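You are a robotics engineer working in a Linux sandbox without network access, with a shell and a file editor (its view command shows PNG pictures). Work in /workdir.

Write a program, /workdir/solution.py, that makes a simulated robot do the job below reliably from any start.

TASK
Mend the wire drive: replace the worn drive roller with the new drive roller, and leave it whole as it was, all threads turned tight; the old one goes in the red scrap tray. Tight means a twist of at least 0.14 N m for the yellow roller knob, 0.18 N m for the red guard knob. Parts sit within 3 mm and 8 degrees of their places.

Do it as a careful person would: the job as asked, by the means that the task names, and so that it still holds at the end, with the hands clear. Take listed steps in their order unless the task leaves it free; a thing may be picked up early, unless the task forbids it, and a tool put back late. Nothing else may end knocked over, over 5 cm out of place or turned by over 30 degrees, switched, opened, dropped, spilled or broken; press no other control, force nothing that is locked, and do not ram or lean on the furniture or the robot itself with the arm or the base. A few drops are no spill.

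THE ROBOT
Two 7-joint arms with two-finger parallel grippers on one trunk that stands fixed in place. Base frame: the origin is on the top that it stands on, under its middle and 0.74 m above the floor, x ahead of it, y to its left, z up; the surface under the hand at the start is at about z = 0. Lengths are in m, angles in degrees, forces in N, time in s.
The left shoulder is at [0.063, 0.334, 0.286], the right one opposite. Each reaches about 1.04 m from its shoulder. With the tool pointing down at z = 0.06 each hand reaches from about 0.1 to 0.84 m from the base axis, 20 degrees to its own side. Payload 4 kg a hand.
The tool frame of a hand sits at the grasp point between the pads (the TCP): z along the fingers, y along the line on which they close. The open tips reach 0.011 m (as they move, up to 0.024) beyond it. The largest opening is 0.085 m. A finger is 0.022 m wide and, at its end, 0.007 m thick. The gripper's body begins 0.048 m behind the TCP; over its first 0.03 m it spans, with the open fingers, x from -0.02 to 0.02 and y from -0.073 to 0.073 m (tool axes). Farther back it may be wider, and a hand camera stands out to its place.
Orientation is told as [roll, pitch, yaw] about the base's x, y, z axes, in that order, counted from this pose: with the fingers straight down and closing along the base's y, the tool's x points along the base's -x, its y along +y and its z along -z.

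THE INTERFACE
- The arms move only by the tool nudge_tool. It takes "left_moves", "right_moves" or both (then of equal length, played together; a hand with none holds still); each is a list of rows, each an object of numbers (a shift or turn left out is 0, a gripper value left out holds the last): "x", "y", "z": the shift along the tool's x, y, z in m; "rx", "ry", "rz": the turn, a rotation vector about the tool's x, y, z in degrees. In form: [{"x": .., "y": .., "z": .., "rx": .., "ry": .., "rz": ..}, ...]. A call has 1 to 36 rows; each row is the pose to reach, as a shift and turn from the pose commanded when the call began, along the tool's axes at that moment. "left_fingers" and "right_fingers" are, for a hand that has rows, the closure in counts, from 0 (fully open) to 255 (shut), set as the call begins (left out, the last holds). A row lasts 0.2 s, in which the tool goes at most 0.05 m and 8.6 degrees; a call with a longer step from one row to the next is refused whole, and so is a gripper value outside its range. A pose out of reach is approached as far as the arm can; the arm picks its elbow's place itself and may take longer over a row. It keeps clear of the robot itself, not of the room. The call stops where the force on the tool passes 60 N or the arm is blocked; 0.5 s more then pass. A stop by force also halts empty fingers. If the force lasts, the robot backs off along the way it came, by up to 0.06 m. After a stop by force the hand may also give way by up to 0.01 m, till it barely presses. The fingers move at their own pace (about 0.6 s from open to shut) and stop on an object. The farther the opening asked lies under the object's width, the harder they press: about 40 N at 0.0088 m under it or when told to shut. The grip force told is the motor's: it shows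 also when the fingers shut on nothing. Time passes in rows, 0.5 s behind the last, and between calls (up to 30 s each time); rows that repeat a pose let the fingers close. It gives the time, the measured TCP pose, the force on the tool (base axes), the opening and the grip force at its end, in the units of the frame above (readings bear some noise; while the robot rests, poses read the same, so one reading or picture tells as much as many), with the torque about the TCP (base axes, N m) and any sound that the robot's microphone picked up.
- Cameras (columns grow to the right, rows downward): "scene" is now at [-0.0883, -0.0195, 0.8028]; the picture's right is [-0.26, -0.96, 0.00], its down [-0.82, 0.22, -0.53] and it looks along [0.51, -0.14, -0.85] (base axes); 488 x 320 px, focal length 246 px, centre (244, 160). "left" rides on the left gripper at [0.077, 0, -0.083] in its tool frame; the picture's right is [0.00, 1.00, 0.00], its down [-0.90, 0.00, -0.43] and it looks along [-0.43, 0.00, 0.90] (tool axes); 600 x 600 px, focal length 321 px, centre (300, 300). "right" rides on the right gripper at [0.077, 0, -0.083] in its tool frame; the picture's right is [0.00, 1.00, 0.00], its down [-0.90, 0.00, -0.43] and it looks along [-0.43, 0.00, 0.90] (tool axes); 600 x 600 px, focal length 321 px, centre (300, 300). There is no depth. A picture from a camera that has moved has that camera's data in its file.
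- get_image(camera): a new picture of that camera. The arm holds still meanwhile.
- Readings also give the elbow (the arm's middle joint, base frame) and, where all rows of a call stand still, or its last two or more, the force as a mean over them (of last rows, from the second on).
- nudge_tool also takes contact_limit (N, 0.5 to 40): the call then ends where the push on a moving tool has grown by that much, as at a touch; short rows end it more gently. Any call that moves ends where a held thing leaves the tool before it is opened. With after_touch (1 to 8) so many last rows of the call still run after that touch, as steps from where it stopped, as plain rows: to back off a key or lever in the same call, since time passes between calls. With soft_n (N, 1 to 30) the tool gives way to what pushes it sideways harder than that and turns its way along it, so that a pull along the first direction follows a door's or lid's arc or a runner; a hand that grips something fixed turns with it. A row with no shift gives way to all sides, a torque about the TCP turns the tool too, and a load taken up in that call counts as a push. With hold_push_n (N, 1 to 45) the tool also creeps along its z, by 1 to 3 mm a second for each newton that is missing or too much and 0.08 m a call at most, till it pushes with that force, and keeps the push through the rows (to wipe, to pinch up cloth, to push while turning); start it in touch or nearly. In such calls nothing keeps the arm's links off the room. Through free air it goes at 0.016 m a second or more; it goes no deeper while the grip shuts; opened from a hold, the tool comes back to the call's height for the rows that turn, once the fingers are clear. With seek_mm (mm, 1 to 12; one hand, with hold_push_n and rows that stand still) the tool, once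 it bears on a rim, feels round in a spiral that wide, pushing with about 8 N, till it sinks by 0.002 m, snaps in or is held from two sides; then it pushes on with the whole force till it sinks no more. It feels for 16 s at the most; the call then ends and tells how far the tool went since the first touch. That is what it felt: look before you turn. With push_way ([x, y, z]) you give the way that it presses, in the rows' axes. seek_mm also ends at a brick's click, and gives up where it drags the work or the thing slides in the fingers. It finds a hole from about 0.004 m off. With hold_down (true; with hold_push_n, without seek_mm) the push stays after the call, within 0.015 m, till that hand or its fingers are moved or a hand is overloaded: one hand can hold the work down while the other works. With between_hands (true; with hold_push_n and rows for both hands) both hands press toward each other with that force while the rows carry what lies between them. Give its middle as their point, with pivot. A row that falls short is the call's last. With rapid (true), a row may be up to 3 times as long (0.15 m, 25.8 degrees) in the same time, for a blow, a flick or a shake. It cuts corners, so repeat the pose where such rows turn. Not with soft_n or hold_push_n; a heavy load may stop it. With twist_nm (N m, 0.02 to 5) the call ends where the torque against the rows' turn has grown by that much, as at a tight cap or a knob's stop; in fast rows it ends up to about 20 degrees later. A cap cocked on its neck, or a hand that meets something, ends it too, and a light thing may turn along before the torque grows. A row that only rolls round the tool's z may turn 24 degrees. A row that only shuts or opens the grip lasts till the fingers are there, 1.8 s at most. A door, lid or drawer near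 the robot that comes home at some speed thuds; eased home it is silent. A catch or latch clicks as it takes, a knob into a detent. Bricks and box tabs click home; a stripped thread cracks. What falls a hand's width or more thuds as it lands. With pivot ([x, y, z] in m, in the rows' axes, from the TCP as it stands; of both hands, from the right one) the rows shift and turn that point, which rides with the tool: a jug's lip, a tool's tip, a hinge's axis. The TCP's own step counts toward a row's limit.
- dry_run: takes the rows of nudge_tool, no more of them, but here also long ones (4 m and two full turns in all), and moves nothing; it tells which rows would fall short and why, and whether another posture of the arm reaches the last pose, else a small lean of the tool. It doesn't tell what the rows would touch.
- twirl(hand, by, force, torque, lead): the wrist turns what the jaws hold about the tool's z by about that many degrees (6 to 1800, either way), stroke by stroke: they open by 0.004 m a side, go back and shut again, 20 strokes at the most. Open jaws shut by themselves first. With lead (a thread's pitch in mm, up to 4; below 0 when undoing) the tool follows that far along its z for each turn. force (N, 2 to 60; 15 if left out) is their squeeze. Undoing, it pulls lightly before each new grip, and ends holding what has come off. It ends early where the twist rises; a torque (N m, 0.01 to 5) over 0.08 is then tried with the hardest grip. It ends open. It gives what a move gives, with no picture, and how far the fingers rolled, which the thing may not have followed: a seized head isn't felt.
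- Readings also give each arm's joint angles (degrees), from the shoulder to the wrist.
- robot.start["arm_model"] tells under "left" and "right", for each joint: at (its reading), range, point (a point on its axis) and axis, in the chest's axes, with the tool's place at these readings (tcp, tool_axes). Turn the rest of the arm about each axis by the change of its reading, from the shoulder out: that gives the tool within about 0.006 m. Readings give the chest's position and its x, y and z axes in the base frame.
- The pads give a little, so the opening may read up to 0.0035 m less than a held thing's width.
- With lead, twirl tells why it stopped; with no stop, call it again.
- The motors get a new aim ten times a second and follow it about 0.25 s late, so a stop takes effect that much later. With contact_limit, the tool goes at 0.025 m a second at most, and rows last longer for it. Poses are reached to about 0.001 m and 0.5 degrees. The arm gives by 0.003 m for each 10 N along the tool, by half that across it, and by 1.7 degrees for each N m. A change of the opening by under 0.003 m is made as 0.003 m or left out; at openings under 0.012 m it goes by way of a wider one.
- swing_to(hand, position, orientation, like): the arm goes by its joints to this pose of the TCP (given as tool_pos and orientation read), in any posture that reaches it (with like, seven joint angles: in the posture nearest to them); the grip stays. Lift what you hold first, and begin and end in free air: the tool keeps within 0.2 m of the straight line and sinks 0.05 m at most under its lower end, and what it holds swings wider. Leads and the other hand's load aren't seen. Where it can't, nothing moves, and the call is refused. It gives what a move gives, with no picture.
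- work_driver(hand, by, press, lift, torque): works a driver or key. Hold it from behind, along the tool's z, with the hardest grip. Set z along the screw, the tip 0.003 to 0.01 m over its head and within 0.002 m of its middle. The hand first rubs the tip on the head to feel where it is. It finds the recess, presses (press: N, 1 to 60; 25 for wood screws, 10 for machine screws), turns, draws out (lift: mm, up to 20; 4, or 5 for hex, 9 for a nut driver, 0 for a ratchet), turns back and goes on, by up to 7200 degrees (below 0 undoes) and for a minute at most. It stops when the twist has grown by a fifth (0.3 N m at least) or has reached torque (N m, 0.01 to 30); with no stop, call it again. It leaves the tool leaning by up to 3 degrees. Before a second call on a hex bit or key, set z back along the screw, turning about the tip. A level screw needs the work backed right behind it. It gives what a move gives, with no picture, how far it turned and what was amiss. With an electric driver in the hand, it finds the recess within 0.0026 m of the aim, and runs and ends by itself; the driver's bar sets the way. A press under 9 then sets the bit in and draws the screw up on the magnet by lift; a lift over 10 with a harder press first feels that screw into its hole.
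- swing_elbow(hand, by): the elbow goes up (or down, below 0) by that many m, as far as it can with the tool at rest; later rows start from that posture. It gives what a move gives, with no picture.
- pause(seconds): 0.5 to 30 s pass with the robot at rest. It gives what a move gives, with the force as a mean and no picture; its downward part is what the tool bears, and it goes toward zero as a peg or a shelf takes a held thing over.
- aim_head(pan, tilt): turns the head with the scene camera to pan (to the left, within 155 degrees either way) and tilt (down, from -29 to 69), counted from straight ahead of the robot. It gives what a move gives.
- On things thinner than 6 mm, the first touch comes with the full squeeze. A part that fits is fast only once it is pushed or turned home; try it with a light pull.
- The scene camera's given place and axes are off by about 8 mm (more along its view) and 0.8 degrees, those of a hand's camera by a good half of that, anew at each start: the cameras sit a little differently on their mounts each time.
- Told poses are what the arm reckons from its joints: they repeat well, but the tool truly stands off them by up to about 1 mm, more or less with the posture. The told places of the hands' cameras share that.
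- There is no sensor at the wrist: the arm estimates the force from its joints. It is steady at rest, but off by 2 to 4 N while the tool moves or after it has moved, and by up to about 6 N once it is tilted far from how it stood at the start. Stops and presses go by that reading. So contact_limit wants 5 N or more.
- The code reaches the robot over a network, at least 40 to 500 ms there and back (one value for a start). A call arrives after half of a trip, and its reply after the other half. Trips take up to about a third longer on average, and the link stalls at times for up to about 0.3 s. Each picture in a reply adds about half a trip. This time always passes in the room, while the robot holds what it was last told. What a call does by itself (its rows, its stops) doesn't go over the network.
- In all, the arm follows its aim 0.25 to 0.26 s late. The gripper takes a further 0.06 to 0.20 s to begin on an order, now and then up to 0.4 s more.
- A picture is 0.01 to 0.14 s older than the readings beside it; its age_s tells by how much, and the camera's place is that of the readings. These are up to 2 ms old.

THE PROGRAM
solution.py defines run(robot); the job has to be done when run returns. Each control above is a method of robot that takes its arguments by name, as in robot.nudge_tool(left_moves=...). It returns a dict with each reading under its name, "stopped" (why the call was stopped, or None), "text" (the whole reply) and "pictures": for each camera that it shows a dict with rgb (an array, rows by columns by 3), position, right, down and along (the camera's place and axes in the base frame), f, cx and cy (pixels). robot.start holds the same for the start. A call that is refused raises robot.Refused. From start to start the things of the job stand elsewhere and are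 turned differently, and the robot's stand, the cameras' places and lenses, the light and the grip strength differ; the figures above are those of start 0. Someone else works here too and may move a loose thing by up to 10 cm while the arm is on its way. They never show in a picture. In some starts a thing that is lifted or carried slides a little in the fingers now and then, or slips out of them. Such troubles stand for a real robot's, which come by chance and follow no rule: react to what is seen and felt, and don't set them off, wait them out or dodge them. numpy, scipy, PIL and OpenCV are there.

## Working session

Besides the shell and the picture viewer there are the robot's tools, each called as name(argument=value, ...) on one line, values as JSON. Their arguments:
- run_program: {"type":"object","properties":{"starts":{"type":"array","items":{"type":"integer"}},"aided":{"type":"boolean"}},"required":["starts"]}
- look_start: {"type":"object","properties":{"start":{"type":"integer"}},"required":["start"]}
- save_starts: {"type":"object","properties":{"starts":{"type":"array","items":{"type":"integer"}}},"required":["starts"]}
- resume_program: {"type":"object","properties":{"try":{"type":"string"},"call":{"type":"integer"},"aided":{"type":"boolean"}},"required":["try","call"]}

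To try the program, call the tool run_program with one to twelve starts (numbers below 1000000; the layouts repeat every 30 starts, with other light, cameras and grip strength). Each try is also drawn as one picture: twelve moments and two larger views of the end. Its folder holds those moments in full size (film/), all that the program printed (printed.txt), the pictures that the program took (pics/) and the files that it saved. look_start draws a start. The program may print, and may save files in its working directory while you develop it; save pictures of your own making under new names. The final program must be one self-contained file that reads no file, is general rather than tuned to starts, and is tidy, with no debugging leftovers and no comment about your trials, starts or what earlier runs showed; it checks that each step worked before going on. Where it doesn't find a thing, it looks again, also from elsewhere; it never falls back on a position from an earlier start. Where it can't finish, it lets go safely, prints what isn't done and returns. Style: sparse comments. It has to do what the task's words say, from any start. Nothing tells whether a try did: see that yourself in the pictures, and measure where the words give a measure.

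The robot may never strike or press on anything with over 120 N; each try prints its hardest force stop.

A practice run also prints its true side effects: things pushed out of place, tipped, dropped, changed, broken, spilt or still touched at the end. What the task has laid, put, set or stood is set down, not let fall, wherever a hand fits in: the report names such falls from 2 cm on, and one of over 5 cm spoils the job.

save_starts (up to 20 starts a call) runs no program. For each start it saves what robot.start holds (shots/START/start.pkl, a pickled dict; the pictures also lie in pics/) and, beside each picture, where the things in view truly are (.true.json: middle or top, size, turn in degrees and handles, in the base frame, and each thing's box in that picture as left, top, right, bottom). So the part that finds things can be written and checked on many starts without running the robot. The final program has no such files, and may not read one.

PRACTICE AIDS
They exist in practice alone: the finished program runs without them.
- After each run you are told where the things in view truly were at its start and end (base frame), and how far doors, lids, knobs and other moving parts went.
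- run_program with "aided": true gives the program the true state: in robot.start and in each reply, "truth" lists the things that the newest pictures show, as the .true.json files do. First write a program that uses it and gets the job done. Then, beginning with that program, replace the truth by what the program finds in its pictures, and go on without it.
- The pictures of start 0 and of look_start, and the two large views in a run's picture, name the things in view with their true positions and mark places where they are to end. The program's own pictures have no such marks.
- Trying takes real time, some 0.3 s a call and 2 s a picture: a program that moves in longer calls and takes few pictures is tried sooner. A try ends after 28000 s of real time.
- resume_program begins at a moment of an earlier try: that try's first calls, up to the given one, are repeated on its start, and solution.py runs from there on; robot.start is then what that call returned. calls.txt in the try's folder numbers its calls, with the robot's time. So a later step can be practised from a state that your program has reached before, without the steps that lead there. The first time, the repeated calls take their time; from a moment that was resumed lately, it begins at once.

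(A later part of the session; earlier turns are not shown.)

```bash
cd /workdir && cat src/10_vision.py
```

```text
"""Replaces the wire drive's worn roller, with the right arm and the camera on its hand."""
from contextlib import suppress
from itertools import product
from operator import itemgetter

import cv2
import numpy as np
from scipy.ndimage import distance_transform_edt, gaussian_filter1d, maximum_filter, uniform_filter1d
from scipy.spatial.transform import Rotation

ORIGIN, UP = np.zeros(3), np.array([0.0, 0.0, 1.0])
DOWN = np.diag([-1.0, 1.0, -1.0])
MM, DEG = 0.001, np.pi / 180


def turn(vector):
    return Rotation.from_rotvec(vector).as_matrix()


def about_z(degrees):
    return turn(UP * degrees * DEG)


ON_EDGE = turn([0, -90 * DEG, 0])


def slant(axis, most):
    """The turn that leans the vertical toward an axis, by so many degrees at most."""
    way = np.cross(UP, axis * np.sign(axis[2]))
    return turn(unit(way) * min(np.arccos(min(abs(axis[2]), 1)), most * DEG))


def wrap(angle, period=360.0):
    return (angle + period / 2) % period - period / 2


def unit(vectors):
    return vectors / np.maximum(np.linalg.norm(vectors, axis=-1, keepdims=True), 1e-12)


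def apart(a, b):
    return np.linalg.norm((np.asarray(a) - b)[..., :2], axis=-1)


class Pose:
    def __init__(self, p, R=None):
        self.p = np.array(p, float)
        self.R = np.eye(3) if R is None else R

    def __matmul__(self, other):
        return Pose(self.apply(other.p), self.R @ other.R)

    def apply(self, points):
        return np.asarray(points) @ self.R.T + self.p

    def inverse(self):
        return Pose(-self.R.T @ self.p, self.R.T)

    def shifted(self, by):
        return Pose(self.p + by, self.R)

    def at_height(self, z):
        return Pose([self.p[0], self.p[1], z], self.R)

    def varied(self, by, axes=np.eye(3)):
        return Pose(self.p + axes @ by[:3], turn(axes @ by[3:]) @ self.R)

    @property
    def yaw(self):
        return np.arctan2(self.R[1, 0] - self.R[0, 1], self.R[0, 0] + self.R[1, 1]) / DEG

    @property
    def tilt(self):
        return np.arccos(np.clip(self.R[2, 2], -1, 1)) / DEG


class Camera:
    """What has been learnt about the hand camera: the error of its mount and its colour cast."""

    def __init__(self, picture):
        self.mount = np.zeros(6)
        self.gain = 170 / np.median(picture["rgb"][:200].reshape(-1, 3), axis=0).astype(np.float32)


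class View:
    """One picture of the hand camera."""
    FINGER_ROW = 335

    def __init__(self, picture, camera):
        self.rgb, self.tool = picture["rgb"] * camera.gain, None
        self.f = picture["f"]
        self.centre = np.array([picture["cx"], picture["cy"]]) - 0.5
        axes = np.array([picture["right"], picture["down"], picture["along"]]).T
        self.told = Pose(picture["position"], Rotation.from_matrix(axes).as_matrix())
        self.correct(camera.mount)

    def correct(self, mount):
        self.eye = self.told.varied(mount, self.told.R)

    def project(self, points):
        q = (points - self.eye.p) @ self.eye.R
        return self.f * q[..., :2] / np.maximum(q[..., 2:], 1e-3) + self.centre

    def on_level(self, pixel, z):
        ray = self.eye.R @ np.append((np.asarray(pixel) - self.centre) / self.f, 1.0)
        return self.eye.p + ray * (z - self.eye.p[2]) / min(ray[2], -1e-3)

    def scale(self, point):
        return self.f / max((point - self.eye.p) @ self.eye.R[:, 2], 1e-3)

    def inside(self, pixels):
        return ((pixels > 3) & (pixels < np.array(self.rgb.shape[1::-1]) - 4)).all(-1)

    def sample(self, pixels):
        pixels = np.clip(pixels, -1e4, 1e4).astype(np.float32)
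        return cv2.remap(self.rgb, pixels[..., 0], pixels[..., 1], cv2.INTER_LINEAR,
                         borderMode=cv2.BORDER_REPLICATE)

    def plan(self, points):
        """The colours at a grid of points, and where they are in view and clear of the fingers."""
        pixels = self.project(points)
        return self.sample(pixels), self.inside(pixels) & (pixels[..., 1] < self.FINGER_ROW)


def grid(middle, half, pitch, z):
    steps = np.arange(-round(half / pitch), round(half / pitch) + 1) * pitch
    return np.stack(np.meshgrid(middle[0] + steps, middle[1] + steps, [z], indexing="ij"), -1)[:, :, 0]


def correlate(image, stencil):
    stencil = (stencil / stencil.sum()).astype(np.float32)
    return cv2.filter2D(image.astype(np.float32), -1, stencil, borderType=cv2.BORDER_CONSTANT)


def peaks(score, least, count):
    found = np.argwhere((score == maximum_filter(score, 15)) & (score > least))
    return sorted(map(tuple, found), key=lambda at: -score[at])[:count]


def circle(count):
    angles = (np.arange(count) + 0.5) * 2 * np.pi / count
    return np.stack([np.cos(angles), np.sin(angles), 0 * angles], -1)


def image_normals(view, pose, points, tangents, outwards):
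    at = view.project(pose.apply(points))
    along = view.project(pose.apply(points + 1e-4 * tangents)) - at
    normals = unit(along[:, ::-1] * [-1, 1])
    out = view.project(pose.apply(points + 1e-4 * outwards)) - at
    return normals * np.where((normals * out).sum(1) < 0, -1, 1)[:, None]


def silhouette(view, pose, rings, spokes):
    """The outline of a round body that is given by rings of radius and height."""
    points = np.array([spokes * radius + UP * z for radius, z in rings])
    normals = image_normals(view, pose, points[0], np.cross(UP, spokes), spokes)
    outermost = (view.project(pose.apply(points)) * normals).sum(-1).argmax(0)
    return points[outermost, np.arange(len(spokes))], normals


def redness(c):
    return c[..., 0] - np.maximum(c[..., 1], c[..., 2]) - 1.5 * np.maximum(c[..., 1] - c[..., 2], 0)


def yellowness(c):
    return np.minimum(c[..., 0], c[..., 1]) - c[..., 2] - np.maximum(0.7 * c[..., 0] - c[..., 1], 0)


def orangeness(c):
    return np.minimum(c[..., 0] - c[..., 1], 2 * (c[..., 1] - c[..., 2]))


def share(channel, colours):
    return channel(colours) / (colours.max(-1) + 20)


class Shape:
    """A part's outline. Its origin is the middle of its underside."""
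    channel = tint = None  # the colour that marks its edges; the colour that it is found by
    roughness, trust = 0.15 * MM, 1.0
    sure = 0.62  # the match from which it is taken to be there
    back = None  # the height of its origin when the same outline lies upside down on the table

    def edges(self, view, pose, reach):
        """The outline's points, with the nearest edge in the picture within reach of each."""
        points, normals = self.outline(view, pose)
        pixels = view.project(pose.apply(points))
        reach = max(reach * view.scale(pose.p), 1.5)
        steps = np.arange(-reach - 2, reach + 2.01, 0.25)
        colours = view.sample(pixels[:, None] + normals[:, None] * steps[None, :, None])
        if self.channel:
            strength = self.channel(colours) * 250 / (colours.max(-1) + 100)
            slope = -4 * gaussian_filter1d(strength, 3, axis=1, order=1)
        else:
            slope = 2.3 * np.linalg.norm(gaussian_filter1d(colours, 3, axis=1, order=1), axis=-1)
        slope, steps = slope[:, 7:-7], steps[7:-7]
        inner = slope[:, 1:-1]
        crest = (inner >= slope[:, :-2]) & (inner >= slope[:, 2:]) & (inner > 3)
        rank = crest * np.sqrt(np.abs(inner)) * (1 - 0.4 * (steps[1:-1] / reach) ** 2)
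        row, k = np.arange(len(points)), rank.argmax(1) + 1
        a, b, c = slope[row, k - 1], slope[row, k], slope[row, k + 1]
        offsets = steps[k] + 0.25 * np.clip(0.5 * (a - c) / np.minimum(a - 2 * b + c, -1e-6), -1, 1)
        found = (rank.max(1) > 0) & view.inside(pixels)
        weights = found / np.hypot(0.4, self.roughness * view.scale(pose.p))
        return points, normals * weights[:, None], pixels + normals * offsets[:, None]

    def fit(self, views, pose, slack, reach=3 * MM, axes=np.eye(3)):
        """The pose that suits the views, within the slack of each shift and turn."""
        change = np.zeros(6)
        for within in (reach, reach / 2, 1 * MM, 0.8 * MM):
            edges = [self.edges(view, pose.varied(change, axes), within) for view in views]
            change = solve(lambda x: np.concatenate([self.trust * misses(view, pose.varied(x, axes), found)
                                                     for view, found in zip(views, edges)]), change, slack)
        return pose.varied(change, axes)

    def settle(self, views, pose, *limits):
        """A fit from a rough pose."""
        return self.fit(views, pose, *limits)

    def match(self, view, pose):
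        """How much of the outline, from 0 to 1, the picture shows at this pose."""
        edges = self.edges(view, pose, 1.5 * MM)
        return np.mean(edges[1].any(1) / (1 + (misses(view, pose, edges) / 2) ** 4))

    def best(self, view, poses):
        return max(((self.match(view, pose), pose) for pose in poses), key=itemgetter(0))

    def flipped(self, pose):
        """The pose that has the same outline with the other face up."""
        return pose @ Pose(2 * self.BODY.mean(0), DOWN)

    def on_back(self, views, pose):
        return False

    def on_edge(self, views, point):
        """Rough poses at which it may stand on its edge at a point of the table."""
        return []


def misses(view, pose, edges):
    points, normals, targets = edges
    return ((view.project(pose.apply(points)) - targets) * normals).sum(1)


def solve(residuals, x, slack):
    """Robust least squares that keeps each unknown near zero by its slack."""
    slack = np.maximum(slack, 1e-7)
    for _ in range(3):
        r = residuals(x)
        J = np.stack([(residuals(x + step) - r) / 0.01 for step in 0.01 * np.diag(slack)], 1)
        weights = 0.25 / (1 + (r / 1.5) ** 2)
        x = x - slack * np.linalg.solve(J.T @ (weights[:, None] * J) + np.eye(len(x)),
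                                        J.T @ (weights * r) + x / slack)
    return x


class Knob(Shape):
    RINGS = [(0.0131, 0.015), (0.0131, 0.005), (0.0126, 0.0168)]
    SPOKES = circle(84)
    BODY = np.vstack([circle(10) * 0.012 + UP * z for z in (0.006, 0.016)])
    roughness, sure, back = 0.35 * MM, 0.75, -0.005

    def __init__(self, channel):
        self.channel = self.tint = channel

    def outline(self, view, pose):
        return silhouette(view, pose, self.RINGS, self.SPOKES)

    def on_back(self, views, pose):
        """Whether the dark bore of its hub faces up from the table."""
        face = grid(pose.p, 0.006, 0.5 * MM, 0.017)
        shades = [view.sample(view.project(face)).max(-1) for view in views]
        log("bore", [shade.min() / np.median(shade) for shade in shades])  #D
        return pose.p[2] < 0.0035 and np.median([shade.min() / np.median(shade) for shade in shades]) < 0.55

    def on_edge(self, views, point):
        return [Pose([*point[:2], 0.0134], about_z(yaw) @ ON_EDGE) @ Pose(-0.011 * UP) for yaw in range(0, 180, 20)]

    def candidates(self, view, near, radius):
        mask = (share(self.channel, view.rgb) > 0.3).astype(np.uint8)
        mask = cv2.drawContours(mask, cv2.findContours(mask, cv2.RETR_EXTERNAL, cv2.CHAIN_APPROX_SIMPLE)[0], -1, 1, -1)
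        mask = cv2.morphologyEx(mask, cv2.MORPH_OPEN, np.ones((5, 5), np.uint8))
        _, _, stats, centres = cv2.connectedComponentsWithStats(mask)
        for area, centre in zip(stats[1:, cv2.CC_STAT_AREA], centres[1:]):
            point = view.on_level(centre, near[2] + 0.011)
            size = area / (np.pi * (0.014 * view.scale(point)) ** 2)
            if 0.4 < size < 2 and apart(point, near) < radius:
                yield Pose(point).at_height(near[2])


class Guard(Shape):
    """The guard's two orange rails, along y."""
    INNER, OUTER, LENGTH, BOTTOM, TOP = 0.0241, 0.0270, 0.0679, 0.0005, 0.008
    BODY = np.array([[x, y, 0.004] for x in (-0.0255, 0.0255) for y in np.linspace(-0.066, 0.066, 12)])
    channel = tint = staticmethod(orangeness)
    back = 0.004

    def on_back(self, views, pose):
        return 0.0025 < pose.p[2] < 0.007 and pose.tilt < 4

    def outline(self, view, pose):
        half = np.array([self.OUTER - self.INNER, 2 * self.LENGTH, self.TOP - self.BOTTOM]) / 2
        eye, axes = pose.inverse().apply(view.eye.p), np.eye(3)
        points, tangents, outwards = [], [], []
        for side in (-1, 1):
            middle = np.array([side * (self.INNER + self.OUTER), 0, self.TOP + self.BOTTOM]) / 2
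            for k, count in enumerate((5, 24, 6)):
                i, j = (k + 1) % 3, (k + 2) % 3
                for a, b in ((1, 1), (1, -1), (-1, 1), (-1, -1)):
                    edge = middle + a * half[i] * axes[i] + b * half[j] * axes[j]
                    if (a * (eye - edge)[i] > 0) != (b * (eye - edge)[j] > 0):
                        spread = np.linspace(-1, 1, count) * (0.95 if k == 1 else 0.5) * half[k]
                        points += [edge + s * axes[k] for s in spread]
                        tangents += [axes[k]] * count
                        outwards += [a * axes[i] + b * axes[j]] * count
        points = np.array(points)
        return points, image_normals(view, pose, points, np.array(tangents), np.array(outwards))

    def candidates(self, view, near, radius):
        points = grid(near, radius + 0.08, 2 * MM, near[2] + 0.004)
        colours = view.plan(points)[0]
        orange = np.clip(share(orangeness, colours) * 5, 0, 1) * view.inside(view.project(points))
        best, yaws = [], np.arange(-90, 90, 3)
        for yaw in yaws:
            x, y, _ = np.moveaxis(np.abs(grid((0, 0), 0.078, 2 * MM, 0) @ about_z(yaw)), -1, 0)
            along = y < self.LENGTH
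            best.append(correlate(orange, along & (np.abs(x - 0.0255) < 0.002))
                        - correlate(orange, along & (np.abs(np.abs(x - 0.0255) - 0.009) < 0.002)))
        for at in peaks(np.max(best, 0), 0.3, 2):
            yield Pose(points[at], about_z(yaws[np.array(best)[:, at[0], at[1]].argmax()])).at_height(near[2])


class Roller(Shape):
    """A roller's outline and the square hole in its upper face."""
    HOLE, TOP = 0.00535, 0.012
    RINGS = [(0.0195, TOP), (0.0198, 0.0008)]
    SPOKES = circle(56)
    SIDES = np.repeat([[1.0, 0, 0], [0, 1, 0], [-1, 0, 0], [0, -1, 0]], 10, axis=0)
    SQUARE = SIDES + np.tile(np.linspace(-0.75, 0.75, 10), 4)[:, None] * np.cross(UP, SIDES)
    BODY = np.vstack([circle(12) * 0.019 + UP * z for z in (0.001, 0.011)])
    trust = np.repeat([1, 2], [len(SPOKES), len(SIDES)])

    def __init__(self, worn):
        self.worn, self.tint = worn, orangeness if worn else None

    def outline(self, view, pose):
        rim, normals = silhouette(view, pose, self.RINGS, self.SPOKES)
        hole = self.SQUARE * self.HOLE + UP * self.TOP
        inward = image_normals(view, pose, hole, np.cross(UP, self.SIDES), self.SIDES)
        return np.vstack([rim, hole]), np.vstack([normals, inward])

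    def settle(self, views, pose, *limits):
        pose = self.fit(views, self.squared(views[0], pose), *limits)
        return self.fit(views, self.squared(views[0], pose), *limits)

    def squared(self, view, pose):
        """The pose turned about its axis so that its hole lies as in the picture."""
        def contrast(turned):
            bands = np.array([self.SQUARE * (self.HOLE + d) + UP * self.TOP for d in (-0.8 * MM, 0.8 * MM)])
            within, without = view.sample(view.project(turned.apply(bands)))
            return np.sqrt(np.linalg.norm(within - without, axis=-1)).sum()
        return max((pose @ Pose(ORIGIN, about_z(yaw)) for yaw in range(-45, 45, 3)), key=contrast)

    def candidates(self, view, near, radius):
        points = grid(near, radius + 0.02, MM, near[2] + self.TOP)
        colours = view.plan(points)[0]
        seen = view.inside(view.project(points))
        r = apart(grid((0, 0), 0.018, MM, 0), ORIGIN)
        hole, face = r < 0.0045, (r > 0.009) & (r < 0.017)
        grey = np.log(colours.mean(-1) + 10)
        level = correlate(grey, face)
        spread = np.sqrt(np.maximum(correlate(grey ** 2, face) - level ** 2, 0))
        brown = correlate((colours[..., 0] - colours[..., 2]) / (colours.max(-1) + 20), face)
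        suits = (brown > 0.2) if self.worn else (np.abs(brown) < 0.2)
        score = (level - correlate(grey, hole) - 2 * spread) * suits * (correlate(seen, face) > 0.99)
        for at in peaks(score, 0.05, 5):
            yield Pose(points[at]).at_height(near[2])


RED, YELLOW, GUARD = Knob(redness), Knob(yellowness), Guard()
WORN, NEW = Roller(worn=True), Roller(worn=False)
LYING = np.array([5 * MM, 5 * MM, 0, 0, 0, 5 * DEG])


def sightings(shape, view, near, radius):
    """The likely poses of a part that lies at the height of the point near, the best first."""
    poses = [shape.settle([view], pose, LYING) for pose in shape.candidates(view, near, radius)]
    rated = sorted(((shape.match(view, pose), pose) for pose in poses), key=itemgetter(0), reverse=True)
    return [(match, pose) for match, pose in rated if match > 0.3]


def spot(shape, view, near, radius):
    seen = sightings(shape, view, near, radius)
    log("spot", "the", type(shape).__name__, [(round(m, 2), p.p, p.yaw) for m, p in seen])  #D
    return next((pose for match, pose in seen if match > shape.sure + 0.05), None)


def hunt(shape, views, near):
    """Rough poses, in any attitude, at which a part stays within its colour in all the views."""
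    gaps = [distance_transform_edt(share(shape.tint, view.rgb) < 0.17) / view.scale(near.p) for view in views]
    random, swarms, size = np.random.default_rng(0), 12, 400
    spread = np.array([0.05, 0.05, 0.04, 0.4, 0.4, 0.6])
    x = np.r_[near.p[:2], 0.06, 0, 0, 0] + spread * (random.normal(size=(swarms, 1, 6)) * 0.7
                                                      + random.normal(size=(swarms, size, 6)))
    for scatter in np.geomspace(0.5, 0.008, 30):
        turns = turn(x[..., 3:].reshape(-1, 3)).reshape(swarms, size, 3, 3) @ near.R
        points = shape.BODY @ turns.swapaxes(-1, -2) + x[..., None, :3]
        cost = 3 * np.maximum(-points[..., 2].min(-1), 0)
        for view, gap in zip(views, gaps):
            pixels = np.clip(np.round(view.project(points)).astype(int), 0, np.array(gap.shape[::-1]) - 1)
            cost += np.minimum(gap[pixels[..., 1], pixels[..., 0]], 0.004 + 0.1 * scatter).mean(-1)
        best = np.take_along_axis(x, cost.argsort(1)[:, :size // 10, None], 1)
        x = np.tile(best, (1, 10, 1))
        x[:, size // 10:] += scatter * spread * random.normal(size=(swarms, size - size // 10, 6))
    return [Pose(found[:3], turn(found[3:]) @ near.R) for found in best[:, :10].mean(1)]


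def resting_pose(shape, views, near, seat):
    """The pose of a part near a place, in any attitude, or None."""
    def rating(pose):
        return np.mean(sorted(shape.match(view, pose) for view in views)[-2:])

    guesses = [seat, *shape.on_edge(views, near.p), *(hunt(shape, views, near) if shape.tint else [])]
    guesses += [pose for view in views for z in (0, 0.08)
                for _, pose in sightings(shape, view, near.at_height(z).p, 0.13)[:2]]
    poses = [shape.settle(views, guess, np.repeat([10 * MM, 15 * DEG], 3), 4 * MM) for guess in guesses]
    log("resting", [(round(rating(p), 2), p.p * 1e3, round(p.yaw), round(p.tilt)) for p in sorted(poses, key=rating)[::-1][:3]])  #D
    return max((pose for pose in poses if rating(pose) > shape.sure), key=rating, default=None)


# The drive, in its own frame: z along the roller's shaft, y toward the threaded post.
SEATS = {RED: Pose([0, 0.055, 0.114]), GUARD: Pose([0, 0, 0.102]), YELLOW: Pose([0, 0, 0.088]),
         WORN: Pose([0, 0, 0.076]), NEW: Pose([0, 0, 0.076])}


def find_drive(view):
    """The drive's frame, from a red and a yellow knob that stand as on the guard."""
    def seen(shape, near, radius):
        return [pose for match, pose in sightings(shape, view, near + UP * SEATS[shape].p[2], radius) if match > 0.5]

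    for red in seen(RED, view.eye.p * [1, 1, 0], 0.4):
        for yellow in seen(YELLOW, red.at_height(0).p, 0.07):
            way = red.p - yellow.p
            if abs(apart(red.p, yellow.p) - SEATS[RED].p[1]) < 0.008:
                drive = Pose(yellow.p, about_z(np.arctan2(-way[0], way[1]) / DEG)).at_height(0)
                if any(abs(wrap(guard.yaw - drive.yaw, 180)) < 10 for guard in seen(GUARD, drive.p, 0.02)):
                    return drive
    return None


def calibrate(camera, views, drive):
    """Finds the camera's mount and the drive's frame together, from views of the closed drive."""
    slack = np.array([6 * MM] * 3 + [1 * DEG] * 3 + [10 * MM] * 2 + [5 * DEG] + [0.5 * MM] * 2 + [0.5 * DEG])

    def arranged(x):
        for view in views:
            view.correct(x[:6])
        frame = drive.varied(np.r_[x[6:8], 0, 0, 0, x[8]])
        poses = {shape: frame @ SEATS[shape] for shape in (RED, YELLOW, GUARD)}
        poses[GUARD] = poses[GUARD].varied(np.r_[x[9:11], 0, 0, 0, x[11]])
        return frame, poses

    def blob_misses(x):
        poses = arranged(x)[1]
        return np.concatenate([view.project(poses[shape].p + 0.011 * UP) - pixel for view, shape, pixel in blobs])

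    def edge_misses(x):
        poses = arranged(x)[1]
        return np.concatenate([misses(view, poses[shape], found) for view, shape, found in edges])

    x = np.zeros(len(slack))
    blobs = [(view, shape, view.project(pose.p + 0.011 * UP)) for view in views for shape in (RED, YELLOW)
             for pose in shape.candidates(view, (drive @ SEATS[shape]).p, 0.025)]
    if len(blobs) < len(views):
        return None
    for blur in (10, 3, 1):
        x = solve(lambda x: blob_misses(x) / blur, x, slack)
    for reach in (2.5 * MM, 1.5 * MM, 1 * MM, 0.8 * MM):
        edges = [(view, shape, shape.edges(view, pose, reach))
                 for shape, pose in arranged(x)[1].items() for view in views]
        x = solve(edge_misses, x, slack)
    frame, poses = arranged(x)
    if np.median([shape.match(view, poses[shape]) for view, shape, _ in edges]) < 0.6:
        return None
    camera.mount = x[:6]
    return frame


def find_tray(view):
    """The red tray's place on the table."""
    points = grid(view.eye.p, 0.4, 2 * MM, 0.03)
    colours, seen = view.plan(points)
    red = (share(redness, colours) > 0.25) & seen
    outlines, _ = cv2.findContours(red.astype(np.uint8), cv2.RETR_EXTERNAL, cv2.CHAIN_APPROX_SIMPLE)
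    for outline in outlines:
        (column, row), sides, angle = cv2.minAreaRect(outline)
        short, long = np.sort(sides) * 2 * MM
        if 0.09 < short < 0.13 and 0.11 < long < 0.15 and cv2.contourArea(outline) > 0.75 * np.prod(sides):
            return Pose(points[round(row), round(column)], about_z(-angle)).at_height(0)
    return None
```

```bash
cd /workdir && diff src_v040/30_job.py src/30_job.py | head -330
```

```text
18,22c18,23
<         """The pose and width to take it by: its own, or its upper edge's where the guard stands on its side."""
<         upward = self.pose.R[2, 0]
<         if self.shape is GUARD and abs(upward) > 0.6:
<             side = np.sign(upward)
<             return self.pose @ Pose([side * 0.008, 0, 0.004], turn([0, side * 90 * DEG, 0])), 0.011
---
>         """The pose and width to take it by: its own, or its upper edge's where a flat part stands on its side."""
>         x, y, _ = self.pose.R[2]
>         y, steep = (0, 0.6) if self.shape is GUARD else (y, 0.85)
>         spin = about_z(np.arctan2(y, x) / DEG)
>         if self.period and np.hypot(x, y) > steep:
>             return self.pose @ Pose(self.shape.BODY.mean(0), spin) @ Pose([0.008, 0, 0], ON_EDGE.T), 0.011
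112c113
<             raise Failure(f"the arm didn't get there ({self.arm.stopped})")
---
>             raise Blocked(f"the arm didn't get there ({self.arm.stopped})")
249a251,261
>     def leads(self, part):
>         """Where a lost part may be: where it was last, then where the lookouts show something like it."""
>         yield part.pose
>         faint = []
>         for view in self.lookouts():
>             for z in (0, 0.075):
>                 seen = sightings(part.shape, view, part.pose.at_height(z).p, 0.35)
>                 yield from (pose for match, pose in seen if match > 0.55)
>                 faint += [pose for _, pose in seen if not z]
>         yield from sorted(faint, key=lambda pose: apart(pose.p, part.pose.p))[:12]
> 
255,257c267
<         sighted = (pose for view in self.lookouts() for z in (0, 0.075)
<                    for match, pose in sightings(part.shape, view, part.pose.at_height(z).p, 0.3) if match > 0.55)
<         if not any(self.inspect(part, near) for near in distinct(chain([part.pose], sighted))):
---
>         if not any(self.inspect(part, near) for near in distinct(self.leads(part))):
319,320c329,331
<         pose, options = part.handle()[0], []
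<         for spin, lean in product((90, 270) if part is self.guard else range(0, 360, 15), (0, -10, 10, -20, 20)):
---
>         (pose, width), options = part.handle(), []
>         spins = (90, 270) if part is self.guard or width < part.width else range(0, 360, 15)
>         for spin, lean in product(spins, (0, -10, 10, -20, 20)):
325,327c336,338
<                     + 3 * part.on_table() * self.clutter(tool.apply(hand_points(opening + 0.008)[:12]))
<                     + 20 * sum(abs(across @ other.R[:, 1]) > 0.9 for other in blocked))
<             if room > (-0.004 if part.on_table() else -0.012):
---
>                     + 3 * part.on_table() * self.clutter(tool.apply(hand_points(opening + 0.008)[:12])))
>             tried = any(abs(across @ other.R[:, 1]) > 0.9 and tool.R[:, 2] @ other.R[:, 2] > 0.96 for other in blocked)
>             if room > (-0.004 if part.on_table() else -0.012) and not tried:
352,355c363,368
<             tool = self.approach(part, tool)
<             log("pick", part.name, tool and (tool.p * 1e3, heading(tool), 180 - tool.tilt, self.clearance(tool, opening, part)))  #D
<             if tool and self.press_down(tool, 8) < 2 * MM:
<                 self.close_on(part)
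---
>             with suppress(Blocked):
>                 tool = self.approach(part, tool)
>                 log("pick", part.name, tool and (tool.p * 1e3, heading(tool), 180 - tool.tilt, self.clearance(tool, opening, part)))  #D
>                 if tool and self.press_down(tool, 8) < 2 * MM:
>                     self.close_on(part)
>             if part.held:
359c372
<             self.drag(part, self.way_out(part))
---
>             self.drag(part)
362,363c375,376
<     def way_out(self, part):
<         """A short shift toward bare table, away from the drive and the robot."""
---
>     def ways_out(self, part):
>         """Shifts over bare table that take a part clear of the drive and the robot, the best first."""
365,367c378,381
<             moved = part.pose.shifted(way)
<             return self.clutter(moved.apply(part.shape.BODY)) + cramp(moved.p) - 2 * apart(moved.p, self.drive.p)
<         return min(0.05 * circle(16), key=cost)
---
>             track = np.vstack([part.pose.shifted(s * way).apply(part.shape.BODY) for s in np.linspace(0.3, 1, 8)])
>             end = part.pose.p + way
>             return self.clutter(track) + cramp(end) + 4 * max(0.14 - apart(end, self.drive.p), 0) + apart(way, ORIGIN)
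>         return sorted(np.vstack([length * circle(16) for length in (0.05, 0.1)]), key=cost)[:6]
369c383
<     def drag(self, part, way):
---
>     def drag(self, part):
372,374c386,390
<                  for lean in (0, -15, 15, -30, 30) for spin in range(0, 181, 45))
<         tool = first((tool for tool in tools if self.clearance(tool.shifted(0.008 * UP), 0, part) > 0
<                       and self.arm.reaches(*self.route(tool), tool.shifted(way))), f"{part.name} is out of reach")
---
>                  for lean in (0, -15, 15, -30, 30, -45, 45) for spin in range(0, 181, 45))
>         tool, way = first(((tool, way) for tool in tools if self.clearance(tool.shifted(0.008 * UP), 0, part) > 0
>                            and self.arm.reaches(*self.route(tool))
>                            for way in self.ways_out(part) if self.arm.reaches(*self.route(tool), tool.shifted(way))),
>                           f"{part.name} is out of reach")
376c392
<         self.travel(tool.shifted(0.14 * UP))
---
>         self.go(self.raised(ABOVE_DRIVE), step=0.02)
378c394
<         self.go(tool.shifted(0.04 * UP))
---
>         self.travel(tool.shifted(0.04 * UP))
401c417
<     def unscrew(self, knob):
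---
>     def hover_over(self, knob, yaw):
403c419,422
<         self.travel(knob.grip(knob.seat, self.drive.yaw - 180).shifted(0.03 * UP))
---
>         self.travel(knob.grip(knob.seat, self.drive.yaw + yaw).shifted(0.03 * UP))
> 
>     def unscrew(self, knob):
>         self.hover_over(knob, -180)
405c424
<         for _ in range(9):
---
>         for _ in range(10):
407c426,432
<             last, force = rise, 60 if rise < last + 0.5 * MM else force
---
>             if rise < last + 0.5 * MM:
>                 force = 60
>                 if rise > THREAD - 1.5 * MM:  # it binds at the end of its thread: ease it back in first
>                     self.straddle(knob, 0)
>                     self.arm.twirl(by=360, force=35, lead=1.0, torque=0.25)
>                     rise = self.straddle(knob, -180)
>             last = rise
411c436
<                 return self.lift(0.015, step=0.005)
---
>                 return self.lift(0.009, step=0.005)
413a439,443
>     def draw_out(self):
>         """Brings a round part off the drive by the shortest way, just over what it stood on."""
>         self.arm.move(self.arm.aim.shifted(self.drive.R @ [-0.075, 0, 0.005]), step=0.012)
>         self.check_hold()
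> 
417,418c447,448
<             self.pick_up(part)
<         elif part.period:
---
>             return self.pick_up(part)
>         if part.period:
421a452,453
>         if part is not self.guard:
>             self.draw_out()
481d512
<         left.swing([0.34, 0.3, 0.4])
488a520
>             left.swing([0.34, 0.3, 0.4])
511a544,547
>     def take_off(self, part):
>         self.take(part)
>         self.park(part)
> 
512a549
>         self.take(part)
552a590
>                 self.arm.play([self.arm.aim.shifted(0.004 * UP)] * 2)
561a600
>         self.take(part)
567c606,610
<         self.slip_on(knob, STUD, THREAD)
---
>         if knob.seated():
>             self.hover_over(knob, 0)
>         else:
>             self.take(knob)
>             self.slip_on(knob, STUD, THREAD)
576a620
>         self.unscrew(knob)
595c639
<         """Each step's words, its part, how the part is put, and the test that a part found anew needs no more."""
---
>         """Each step's words, its part, its work, and the test that a part found anew needs no more of it."""
597,599c641,643
<             ("take off the red knob", self.red, self.park, Part.on_table),
<             ("take off the guard", self.guard, self.park, Part.on_table),
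<             ("take off the yellow knob", self.yellow, self.park, Part.on_table),
---
>             ("take off the red knob", self.red, self.take_off, Part.on_table),
>             ("take off the guard", self.guard, self.take_off, Part.on_table),
>             ("take off the yellow knob", self.yellow, self.take_off, Part.on_table),
620c664
<     def persist(self, part, put, done):
---
>     def persist(self, part, work, done):
627,628c671
<                 self.take(part)
<                 return put(part)
---
>                 return work(part)
```

```bash
cd /workdir && ls runs | tail -30; cat x_spill.py; cat x_spill2.py; cat lg.sh; cat spills.py
```

```text
037_start16
038_start16
038_start4
039_start149
039_start3
040_start184
040_start187
040_start190
040_start196
040_start199
040_start200
040_start202
040_start203
040_start204
040_start206
040_start207
040_start208
041_start208
042_start0
042_start1
042_start13
042_start18
042_start2
042_start5
042_start6
042_start9
043_start1
043_start13
043_start19
043_start6
_log = log
def log(*items):
    if items[0] in ("FAILURE", "located"):
        items = (items[0].lower() + ":",) + items[1:]
    _log(*items)

def run(robot):
    robot = Logged(robot); job = Job(robot); job.survey()
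    rng = np.random.default_rng(int(abs(job.camera.mount[0]) * 1e7))
    arm, state = job.arm, {"left": None}
    plain = arm.play
    def play(poses, **options):
        part = job.carried()
        if not part or state["left"] is None or options or job.arm is not arm:
            return plain(poses, **options)
        steps = np.linalg.norm(np.diff([arm.aim.p] + [p.p for p in poses], axis=0), axis=1).cumsum()
        if steps[-1] < state["left"]:
            state["left"] -= steps[-1]
            return plain(poses)
        k = max(int(np.searchsorted(steps, state["left"])) - 1, 0); state["left"] = None
        if k: plain(poses[:k])
        log("T drop", part.name, job.drive.inverse().apply(arm.pose.p) * 1e3)
        plain(poses[k:k + 5], right_fingers=int(255 * (1 - (part.width + 0.006) / 0.0853)))
        plain([arm.aim.shifted(0.012 * UP)] * 2)
        arm.reply = dict(arm.reply, right_width=0.0); arm.stopped = "left the tool"
    arm.play = play
    check = job.check_hold
    def check_hold():
        part = job.carried()
        if part and arm.stopped == "left the tool":
            arm.stopped = None; job.let_go(part)
            raise Failure(f"{part.name} slipped out of the fingers")
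        check()
    job.check_hold = check_hold
    red, yellow, guard, worn, new = job.parts
    def ferry(part):
        job.take(part); job.travel(Pose(job.drive.apply([0, 0, ABOVE_DRIVE]), arm.aim.R)); job.park(part)
    plan = [s[1:] for s in job.steps()[:5]] + [(p, ferry, Part.on_table) for p in (yellow, guard, red)]
    out = []
    for part, work, done in plan:
        state["left"] = rng.uniform(0.02, 0.12)
        try:
            job.persist(part, work, done); out.append("ok")
        except Failure as f:
            out.append(str(f)); log("T gave up", f); state["left"] = None
            if part.seated(): break
            job.lower_and_let_go()
            if part in (guard, worn) and part.pose.p[2] > .05: break
    print(out)
    job.stand_clear()
ATTEMPTS = 5
_log = log
def log(*items):
    if items[0] in ("FAILURE", "located"):
        items = (items[0].lower() + ":",) + items[1:]
    _log(*items)

def run(robot):
    robot = Logged(robot); job = Job(robot); job.survey()
    rng = np.random.default_rng(int(abs(job.camera.mount[0]) * 1e7))
    arm, state = job.arm, {"left": None}
    plain = arm.play
    def play(poses, **options):
        part = job.carried()
        if not part or state["left"] is None or options or job.arm is not arm:
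            return plain(poses, **options)
        steps = np.linalg.norm(np.diff([arm.aim.p] + [p.p for p in poses], axis=0), axis=1).cumsum()
        if steps[-1] < state["left"]:
            state["left"] -= steps[-1]
            return plain(poses)
        k = max(int(np.searchsorted(steps, state["left"])) - 1, 0); state["left"] = None
        if k: plain(poses[:k])
        log("T drop", part.name, job.drive.inverse().apply(arm.pose.p) * 1e3)
        plain(poses[k:k + 5], right_fingers=int(255 * (1 - (part.width + 0.006) / 0.0853)))
        plain([arm.aim.shifted(0.012 * UP)] * 2)
        arm.reply = dict(arm.reply, right_width=0.0); arm.stopped = "left the tool"
    arm.play = play
    check = job.check_hold
    def check_hold():
        part = job.carried()
        if part and arm.stopped == "left the tool":
            arm.stopped = None; job.let_go(part)
            raise Failure(f"{part.name} slipped out of the fingers")
        check()
    job.check_hold = check_hold
    red, yellow, guard, worn, new = job.parts
    def again(part):
        if part.seated():
            state["left"] = rng.uniform(0.02, 0.14); job.take(part)
        else:
            job.take(part)
            lift = 0.032 if part.period else 0.009
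            job.travel(part.grip(part.seat.shifted((0.032 if part.period else 0.02) * UP), heading(arm.aim)))
            state["left"] = max(rng.uniform(0.02, 0.14) - lift, 0.001)
            job.draw_out()
        if part is worn: job.look_at_tray()
        job.park(part)
    out = []
    for part, count in ((red, 3), (guard, 0), (yellow, 4), (worn, 4)):
        if not count:
            state["left"] = None; job.persist(part, job.take_off, Part.on_table)
        for k in range(count):
            try:
                job.persist(part, again, lambda p: p.on_table() or job.in_tray(p)); out.append("ok")
            except Failure as f:
                out.append(str(f)[4:]); log("T gave up", f); state["left"] = None
                job.lower_and_let_go(); part.pose = None
                break
    print(*out)
    job.stand_clear()
ATTEMPTS = 4
#!/bin/bash
# lg.sh run pattern : short view of a log
grep -v " dry " runs/$1/log.txt | grep -E "${2:-.}" | cut -c1-${3:-200}
import sys,re
for run in sys.argv[1:]:
    print(run[5:]); cur=None
    for l in open(run+'/log.txt'):
        w=l.split()
        if len(w)<3: continue
        if w[1]=='T' and w[2]=='drop':
            if cur: print(cur)
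            n=re.findall(r'-?\d+\.\d*',l.split('[')[1]); cur=' %4d %-6s@(%d,%d,%d)'%(float(w[0]),w[4],*map(float,n[:3]))
        elif cur and w[1]=='located:':
            n=re.findall(r'-?\d+\.\d*',l.split('[')[1]); cur+=' L(%d,%d,%d t%d)'%(*map(float,n[:3]),float(n[4]))
        elif cur and w[1]=='failure:' and 'slipped' not in l: cur+=' F:'+''.join(x[0] for x in w[2:] if x not in('the','knob','roller'))
        elif cur and w[1]=='drag': cur+=' drag'
        elif cur and w[1]=='T' and w[2]=='gave': cur+=' GAVEUP'
    print(cur)
```

```bash
cd /workdir && python spills.py runs/042_* runs/043_* | cut -c1-170; cat slips.py | head -30
```

```text
042_start0
  269 red   @(0,65,168) L(362,189,-5 t0) F:adgt( F:adgt( F:adgt( F:adgt( GAVEUP F:adgt( F:adgt( F:adgt( F:adgt( F:adgt( GAVEUP
042_start1
  273 red   @(-15,60,167) L(353,-102,113 t0) L(263,-62,0 t0)
  354 guard @(0,0,168) L(278,-104,8 t4) F:gisot L(202,84,4 t0) L(202,83,0 t0)
  742 yellow@(11,34,168) F:ywf F:ywf F:ywf F:ywf GAVEUP
  967 worn  @(0,0,168) L(140,-332,0 t0) drag F:wcbpu L(164,-373,0 t0) F:adgt( L(164,-373,0 t0) drag F:adgt( L(164,-373,0 t0) drag F:adgt( GAVEUP
 1151 new   @(-16,188,92) L(353,26,0 t0) F:fmy F:ywf F:ywf F:ywf F:ywf GAVEUP
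 1433 guard @(-170,247,53) L(209,83,0 t0)
 1474 red   @(-112,109,94) L(262,-54,0 t0)
042_start13
  292 red   @(-22,75,167) F:rwf F:rwf F:rwf F:rwf GAVEUP
  813 guard @(0,0,167) L(164,-59,4 t0) L(202,-37,0 t0)
 1174 yellow@(0,0,168) F:ywf F:ywf F:ywf F:ywf GAVEUP
 1425 worn  @(0,0,168) F:wwf F:wwf F:wwf F:wwf GAVEUP
042_start18
  270 red   @(-15,111,168) L(308,12,0 t0)
  312 guard @(-24,15,168) L(251,-49,4 t8) F:fmg L(178,0,0 t0)
  599 yellow@(4,14,169) L(294,-74,68 t10) L(371,40,0 t0)
  681 worn  @(0,0,168) L(329,-143,76 t28) L(226,-74,0 t0)
  827 new   @(9,235,92) L(326,110,0 t0)
  892 yellow@(47,153,75) L(280,27,11 t81) L(373,49,0 t0)
  975 guard @(-144,112,72) L(184,-8,0 t0)
 1011 red   @(-16,122,94) L(294,14,13 t86) L(266,115,0 t0)
042_start2
  288 red   @(-17,116,167) L(354,-46,0 t0)
  332 guard @(0,0,168) L(371,-163,110 t13) L(323,58,0 t0)
  645 yellow@(-38,29,168) L(268,-162,0 t0)
  686 worn  @(0,0,167) L(300,-189,0 t0)
  771 new   @(-116,44,111) F:nwf F:nwf F:nwf F:nwf GAVEUP
 1035 yellow@(-107,3,75) L(309,-157,-5 t0) L(261,-49,0 t0)
 1187 guard @(-49,223,111) L(324,61,0 t0)
 1228 red   @(-19,118,56) L(354,-47,0 t0)
042_start5
  275 red   @(7,119,168) L(282,9,0 t0)
  319 guard @(0,0,168) L(181,25,4 t0) F:fmg L(196,4,4 t0) drag F:gcbpu L(205,52,4 t0) L(226,118,0 t0)
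  735 yellow@(0,0,168) L(-11,-153,0 t0)
  803 worn  @(0,0,133) L(276,-114,76 t0)
  877 new   @(-72,70,57) L(207,-45,0 t0)
  942 yellow@(-289,-33,77) L(-12,-154,0 t0)
  976 guard @(-48,232,44) L(224,119,0 t0)
 1027 red   @(8,123,94) L(244,45,-5 t0) L(216,24,0 t0)
042_start6
  280 red   @(-22,142,168) L(299,-9,0 t0)
  326 guard @(0,0,167) L(214,-138,3 t8) L(215,-37,0 t0)
  640 yellow@(0,0,168) L(300,-109,69 t18) L(370,-41,0 t0)
  744 worn  @(0,0,168) F:wwf F:wwf F:wwf F:wwf GAVEUP
042_start9
  281 red   @(-9,88,167) L(315,97,-5 t0) L(262,32,0 t0)
  447 guard @(-24,1,167) L(121,-57,4 t0) L(201,-109,0 t0)
  826 yellow@(7,45,168) L(257,-79,0 t0)
  868 worn  @(0,0,168) L(326,-155,88 t87) F:wcbpu F:wwf F:wwf F:wwf GAVEUP
043_start1
  286 red   @(-108,96,167) L(260,-65,0 t0)
  339 red   @(-74,54,168) L(305,-103,14 t89) drag F:rcbpu L(308,-96,14 t88) drag F:rcbpu L(293,-92,0 t0)
  478 red   @(-42,55,163) F:rwf F:rwf F:rwf GAVEUP
 1133 yellow@(-63,12,168) L(220,-209,10 t84) F:yisot L(217,100,-5 t0) L(215,93,0 t0)
 1350 yellow@(-21,0,136) L(240,-180,-5 t0) L(212,95,0 t0)
 1502 yellow@(0,0,134) F:ywf F:ywf F:ywf GAVEUP
 1667 worn  @(-74,-1,138) L(299,-162,0 t0)
 1705 worn  @(-11,0,133) L(319,-147,3 t16) L(418,-26,0 t0)
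 1820 worn  @(-75,0,138) L(301,-163,0 t0)
 1857 worn  @(-10,0,133) L(216,-160,0 t0)
043_start13
  282 red   @(-32,54,163) F:rwf F:rwf F:rwf GAVEUP
  918 yellow@(-75,0,141) L(249,-114,0 t0)
  970 yellow@(-74,0,139) L(244,-107,0 t0)
 1014 yellow@(-10,0,135) L(78,-207,-5 t0) L(263,106,0 t0)
 1233 yellow@(-75,0,139) L(247,-115,0 t0)
 1268 worn  @(-42,0,135) L(242,-119,0 t0)
 1314 worn  @(-42,0,136) L(56,-25,17 t88) F:wioor L(57,-25,19 t89) F:wioor L(58,-25,20 t89) F:wcbpu GAVEUP
043_start19
  289 red   @(-70,61,166) L(207,-103,0 t0)
  341 red   @(-74,55,167) L(41,-61,0 t0)
  393 red   @(-21,53,162) L(172,-115,0 t0)
  655 yellow@(-74,0,142) L(199,-163,0 t0) drag F:ycbpu L(201,-167,0 t0) drag F:ycbpu L(206,-175,0 t0) drag F:ycbpu L(213,-185,0 t0)
  827 worn  @(-74,0,168) L(202,-205,0 t0) drag F:wcbpu L(189,-134,0 t0) drag F:wcbpu L(208,-38,0 t0)
 1040 worn  @(-53,0,136) L(194,-167,0 t0)
043_start6
  283 red   @(-32,55,164) F:rwf F:rwf F:rwf GAVEUP
 1041 yellow@(-74,0,141) L(250,-164,0 t0)
 1087 yellow@(0,0,134) L(180,-164,-5 t0) L(321,21,0 t0)
 1251 yellow@(-75,0,168) L(217,-86,25 t83) L(325,23,0 t0)
 1344 yellow@(-75,0,168) L(248,-141,0 t0)
 1374 worn  @(0,0,124) L(323,-165,76 t0)
 1409 worn  @(-75,0,137) L(223,-132,0 t0) drag F:wcbpu L(241,-36,0 t0) F:wioor L(241,-37,0 t0) F:wioor L(241,-37,0 t0)
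import sys,re,numpy as np
for run in sys.argv[1:]:
    L=open(run+'/log.txt').read().split('\n'); R=[]
    for i,l in enumerate(L):
        w=l.split()
        if len(w)>2 and w[1]=='r':
            n=[float(x) for x in re.findall(r'-?\d+\.\d*',l)]
            R.append((n[0],np.array(n[1:4])*1e3,n[11],n[6]))
            if 'left the tool' in l or (n[11]<.02 and R[-2][2]>.025):
                k=len(R)-2
                while k>0 and abs(R[k][2]-R[k-1][2])<.004: k-=1
                path=sum(np.linalg.norm(R[j+1][1]-R[j][1]) for j in range(k,len(R)-1))
                nxt=next((m for m in L[i:] if ' pic ' in m),''); key='cle' if R[-2][2]>.05 else 'wor' if R[k][1][2]>50 else 'new'
                m=re.search(key+r':\S+',nxt)
                if R[-2][2]>.025: print(run[5:],n[0],'from',R[k][1].astype(int),'at',R[-1][1].astype(int),'path %d t %.1f'%(path,n[0]-R[k][0]),'pic',nxt.split()[2] if nxt else '',m and m.group(0))
```

```bash
cd /workdir && grep -n -E "located|failure|drag|pick|mount|=====" runs/043_start6/log.txt | tail -14 | cut -c1-220; tail -40 runs/043_start6/log.txt | grep -c dry; grep " dry " runs/043_start6/log.txt | tail -5 | cut -c1-260; ls runs/043_start6 runs/043_start6/pics | tail -8
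```

```text
611: 1348.4 failure: the yellow knob slipped out of the fingers
622: 1362.4 located: the yellow knob [ 248.82 -141.23    0.  ] -165.690 0.000 False
636: 1377.9 failure: the worn roller slipped out of the fingers
647: 1395.5 located: the worn roller [ 323.47 -165.19   76.  ] -0.048 0.000 True
662: 1412.6 failure: the worn roller slipped out of the fingers
673: 1429.5 located: the worn roller [ 223.52 -132.52    0.  ] -21.342 0.000 False
685: 1438.2 pick the worn roller ([ 221.04 -129.65   26.59] -50.986 10.000 -0.001)
689: 1442.3 drag the worn roller [19.51 98.08  0.  ] -0.048 0.000
697: 1461.3 failure: the worn roller couldn't be picked up
708: 1480.2 located: the worn roller [241.68 -36.97   0.  ] -21.031 0.000 False
710: 1483.0 failure: the worn roller is out of reach
721: 1499.4 located: the worn roller [241.59 -37.01   0.  ] -21.376 0.000 False
723: 1502.2 failure: the worn roller is out of reach
734: 1518.7 located: the worn roller [241.82 -37.02   0.  ] -110.525 0.000 False
0
 1321.7 dry [0.3251 0.023  0.027 ] -75.048 every row is in reach
 1343.0 dry [ 0.334  -0.014   0.0274] -90.048 every row is in reach
 1432.2 dry [ 0.2213 -0.1297  0.0266] -51.342 every row is in reach
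 1442.3 dry [ 0.2233 -0.1325  0.024 ] -0.048 every row is in reach
 1442.3 dry [ 0.2428 -0.0344  0.024 ] -0.048 every row is in reach
640_right.json
640_right.png
647_right.json
647_right.png
649_right.json
649_right.png
651_right.json
651_right.png
```

```bash
cd /workdir && python slips.py runs/02[6-9]_* runs/033_* runs/034_* runs/040_* 2>/dev/null | cut -c1-150; cat kin.py | head -40
```

```text
026_start129 312.3 from [ 325 -114  125] at [ 325 -115  151] path 26 t 2.1 pic 20 None
026_start129 313.6 from [ 325 -115  151] at [ 325 -115  151] path 0 t 1.3 pic 20 None
026_start137 916.2 from [239  70  23] at [248  11 168] path 204 t 6.2 pic 56 None
033_start125 660.0 from [197 -27  25] at [197 -27  55] path 30 t 2.6 pic 39 new:[196,-35,6],173,0
034_start153 530.7 from [ 325 -164  126] at [365   3 167] path 214 t 6.1 pic 26 None
034_start153 880.1 from [216  71  23] at [216  71 134] path 111 t 3.7 pic 58 None
034_start156 649.0 from [110   5  25] at [111   5 107] path 81 t 4.7 pic 38 None
034_start156 693.5 from [109   6  25] at [109   6 168] path 142 t 5.5 pic 45 None
034_start157 654.4 from [ 211 -129   25] at [ 211 -129   54] path 29 t 2.6 pic 41 None
040_start207 286.1 from [ 374 -110  151] at [363 -39 167] path 86 t 7.8 pic 16 None
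import numpy as np, pickle
from scipy.spatial.transform import Rotation as Rot
from lib0 import rmat
class Kin:
    def __init__(s, start, side):
        m = start['arm_model'][side]
        C, c = np.array(start['chest axes']).T, np.array(start['chest position'])
        s.q0 = np.radians(m['at']); s.lim = np.radians(m['range'])
        s.pt = np.array(m['point']) @ C.T + c
        s.ax = np.array(m['axis']) @ C.T; s.ax /= np.linalg.norm(s.ax,axis=1)[:,None]
        s.tcp = C @ m['tcp'] + c; s.Rt = C @ np.array(m['tool_axes']).T
    def fk(s, q):
        R, t = np.eye(3), np.zeros(3); P, A = [], []
        Q = Rot.from_rotvec(s.ax * (q - s.q0)[:, None]).as_matrix()
        for i in range(7):
            P.append(R @ s.pt[i] + t); A.append(R @ s.ax[i])
            t = t + R @ (s.pt[i] - Q[i] @ s.pt[i]); R = R @ Q[i]
        return R @ s.tcp + t, R @ s.Rt, np.array(P), np.array(A)
    def ik(s, p, R, q, fix=2):
        q = np.array(q, float)
        for _ in range(100):
            t, M, P, A = s.fk(q)
            e = np.r_[p - t, 0.3*Rot.from_matrix(R @ M.T).as_rotvec()]
            if np.linalg.norm(e) < 1e-4: return q
            J = np.vstack([np.cross(A, t - P).T, 0.3*A.T]); J[:, fix] = 0
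            d = J.T @ np.linalg.solve(J @ J.T + 1e-4 * np.eye(6), e)
            q = q + d * min(1, 0.4 / np.abs(d).max())
        return None
if __name__=='__main__':
    st = pickle.load(open('shots/0/start.pkl','rb'))
    np.set_printoptions(precision=1,suppress=True)
    for side,seed in (('right',[30,20,0,110,0,50,-100]),('left',[60,20,0,110,0,50,100])):
        K=Kin(st,side)
        for p in [(0.325,-0.115,0.14),(0.275,-0.165,0.10),(0.375,-0.06,0.14),(0.25,-0.34,0.03),(0.28,-0.34,0.03),(0.35,-0.39,0.03),(0.192,-0.15,0.03),(0.111,0.005,0.03),(0.127,0.103,0.03),(0.335,0.121,0.03)]:
            for yaw in (0,90,-90):
                q=K.ik(np.array(p),rmat([0,0,yaw]),np.radians(seed))
                if yaw==0: print(side,p,None if q is None else (np.degrees(q)+180)%360-180,end=' ')
                else: print(yaw,None if q is None else round((np.degrees(q[6])+180)%360-180),end=' ')
            print()
```

```bash
cd /workdir && grep -E "mount|the yellow knob \[|the red knob \[|guard \[" runs/043_start6/log.txt | cut -c1-160 | tail -8; grep "spot" runs/043_start6/log.txt | tail -8 | cut -c1-200; ls runs/043_start6/pics/*.png | tail -3
```

```text
 1251.1 T drop the yellow knob [-75.55   0.37 168.1 ]
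 1269.0 located: the yellow knob [217.75 -86.77  25.85] 165.978 83.468 False
 1282.3 hold the yellow knob [-5.74  0.63 23.23] 225.898 0.822
 1291.4 hold the yellow knob [-6.05  0.28 23.23] -133.914 0.698
 1319.3 located: the yellow knob [325.12  23.01   0.  ] -168.298 0.000 False
 1333.6 hold the yellow knob [ 0.13 -0.03 27.4 ] 255.298 0.883
 1344.4 T drop the yellow knob [-75.35   0.17 168.4 ]
 1362.4 located: the yellow knob [ 248.82 -141.23    0.  ] -165.690 0.000 False
 1235.1 spot the Knob ((0.970 [ 0.3208  0.0213 -0.    ] 0.012))
 1299.0 spot the Knob ((0.930 [ 0.3243  0.023  -0.    ] -3.034))
 1324.8 spot the Knob ((0.980 [0.3243 0.0226 0.    ] 0.017))
 1326.7 spot the Knob ((0.970 [ 0.3239  0.0232 -0.    ] -0.000))
 1328.0 spot the Knob ((0.980 [ 0.3239  0.0231 -0.    ] -0.002))
 1435.0 spot the Roller ((0.940 [ 0.2237 -0.1324  0.    ] -21.099))
 1436.9 spot the Roller ((0.960 [ 0.2234 -0.1324  0.    ] -21.066))
 1438.2 spot the Roller ((0.960 [ 0.2233 -0.1325 -0.    ] -20.986))
runs/043_start6/pics/647_right.png
runs/043_start6/pics/649_right.png
runs/043_start6/pics/651_right.png
```

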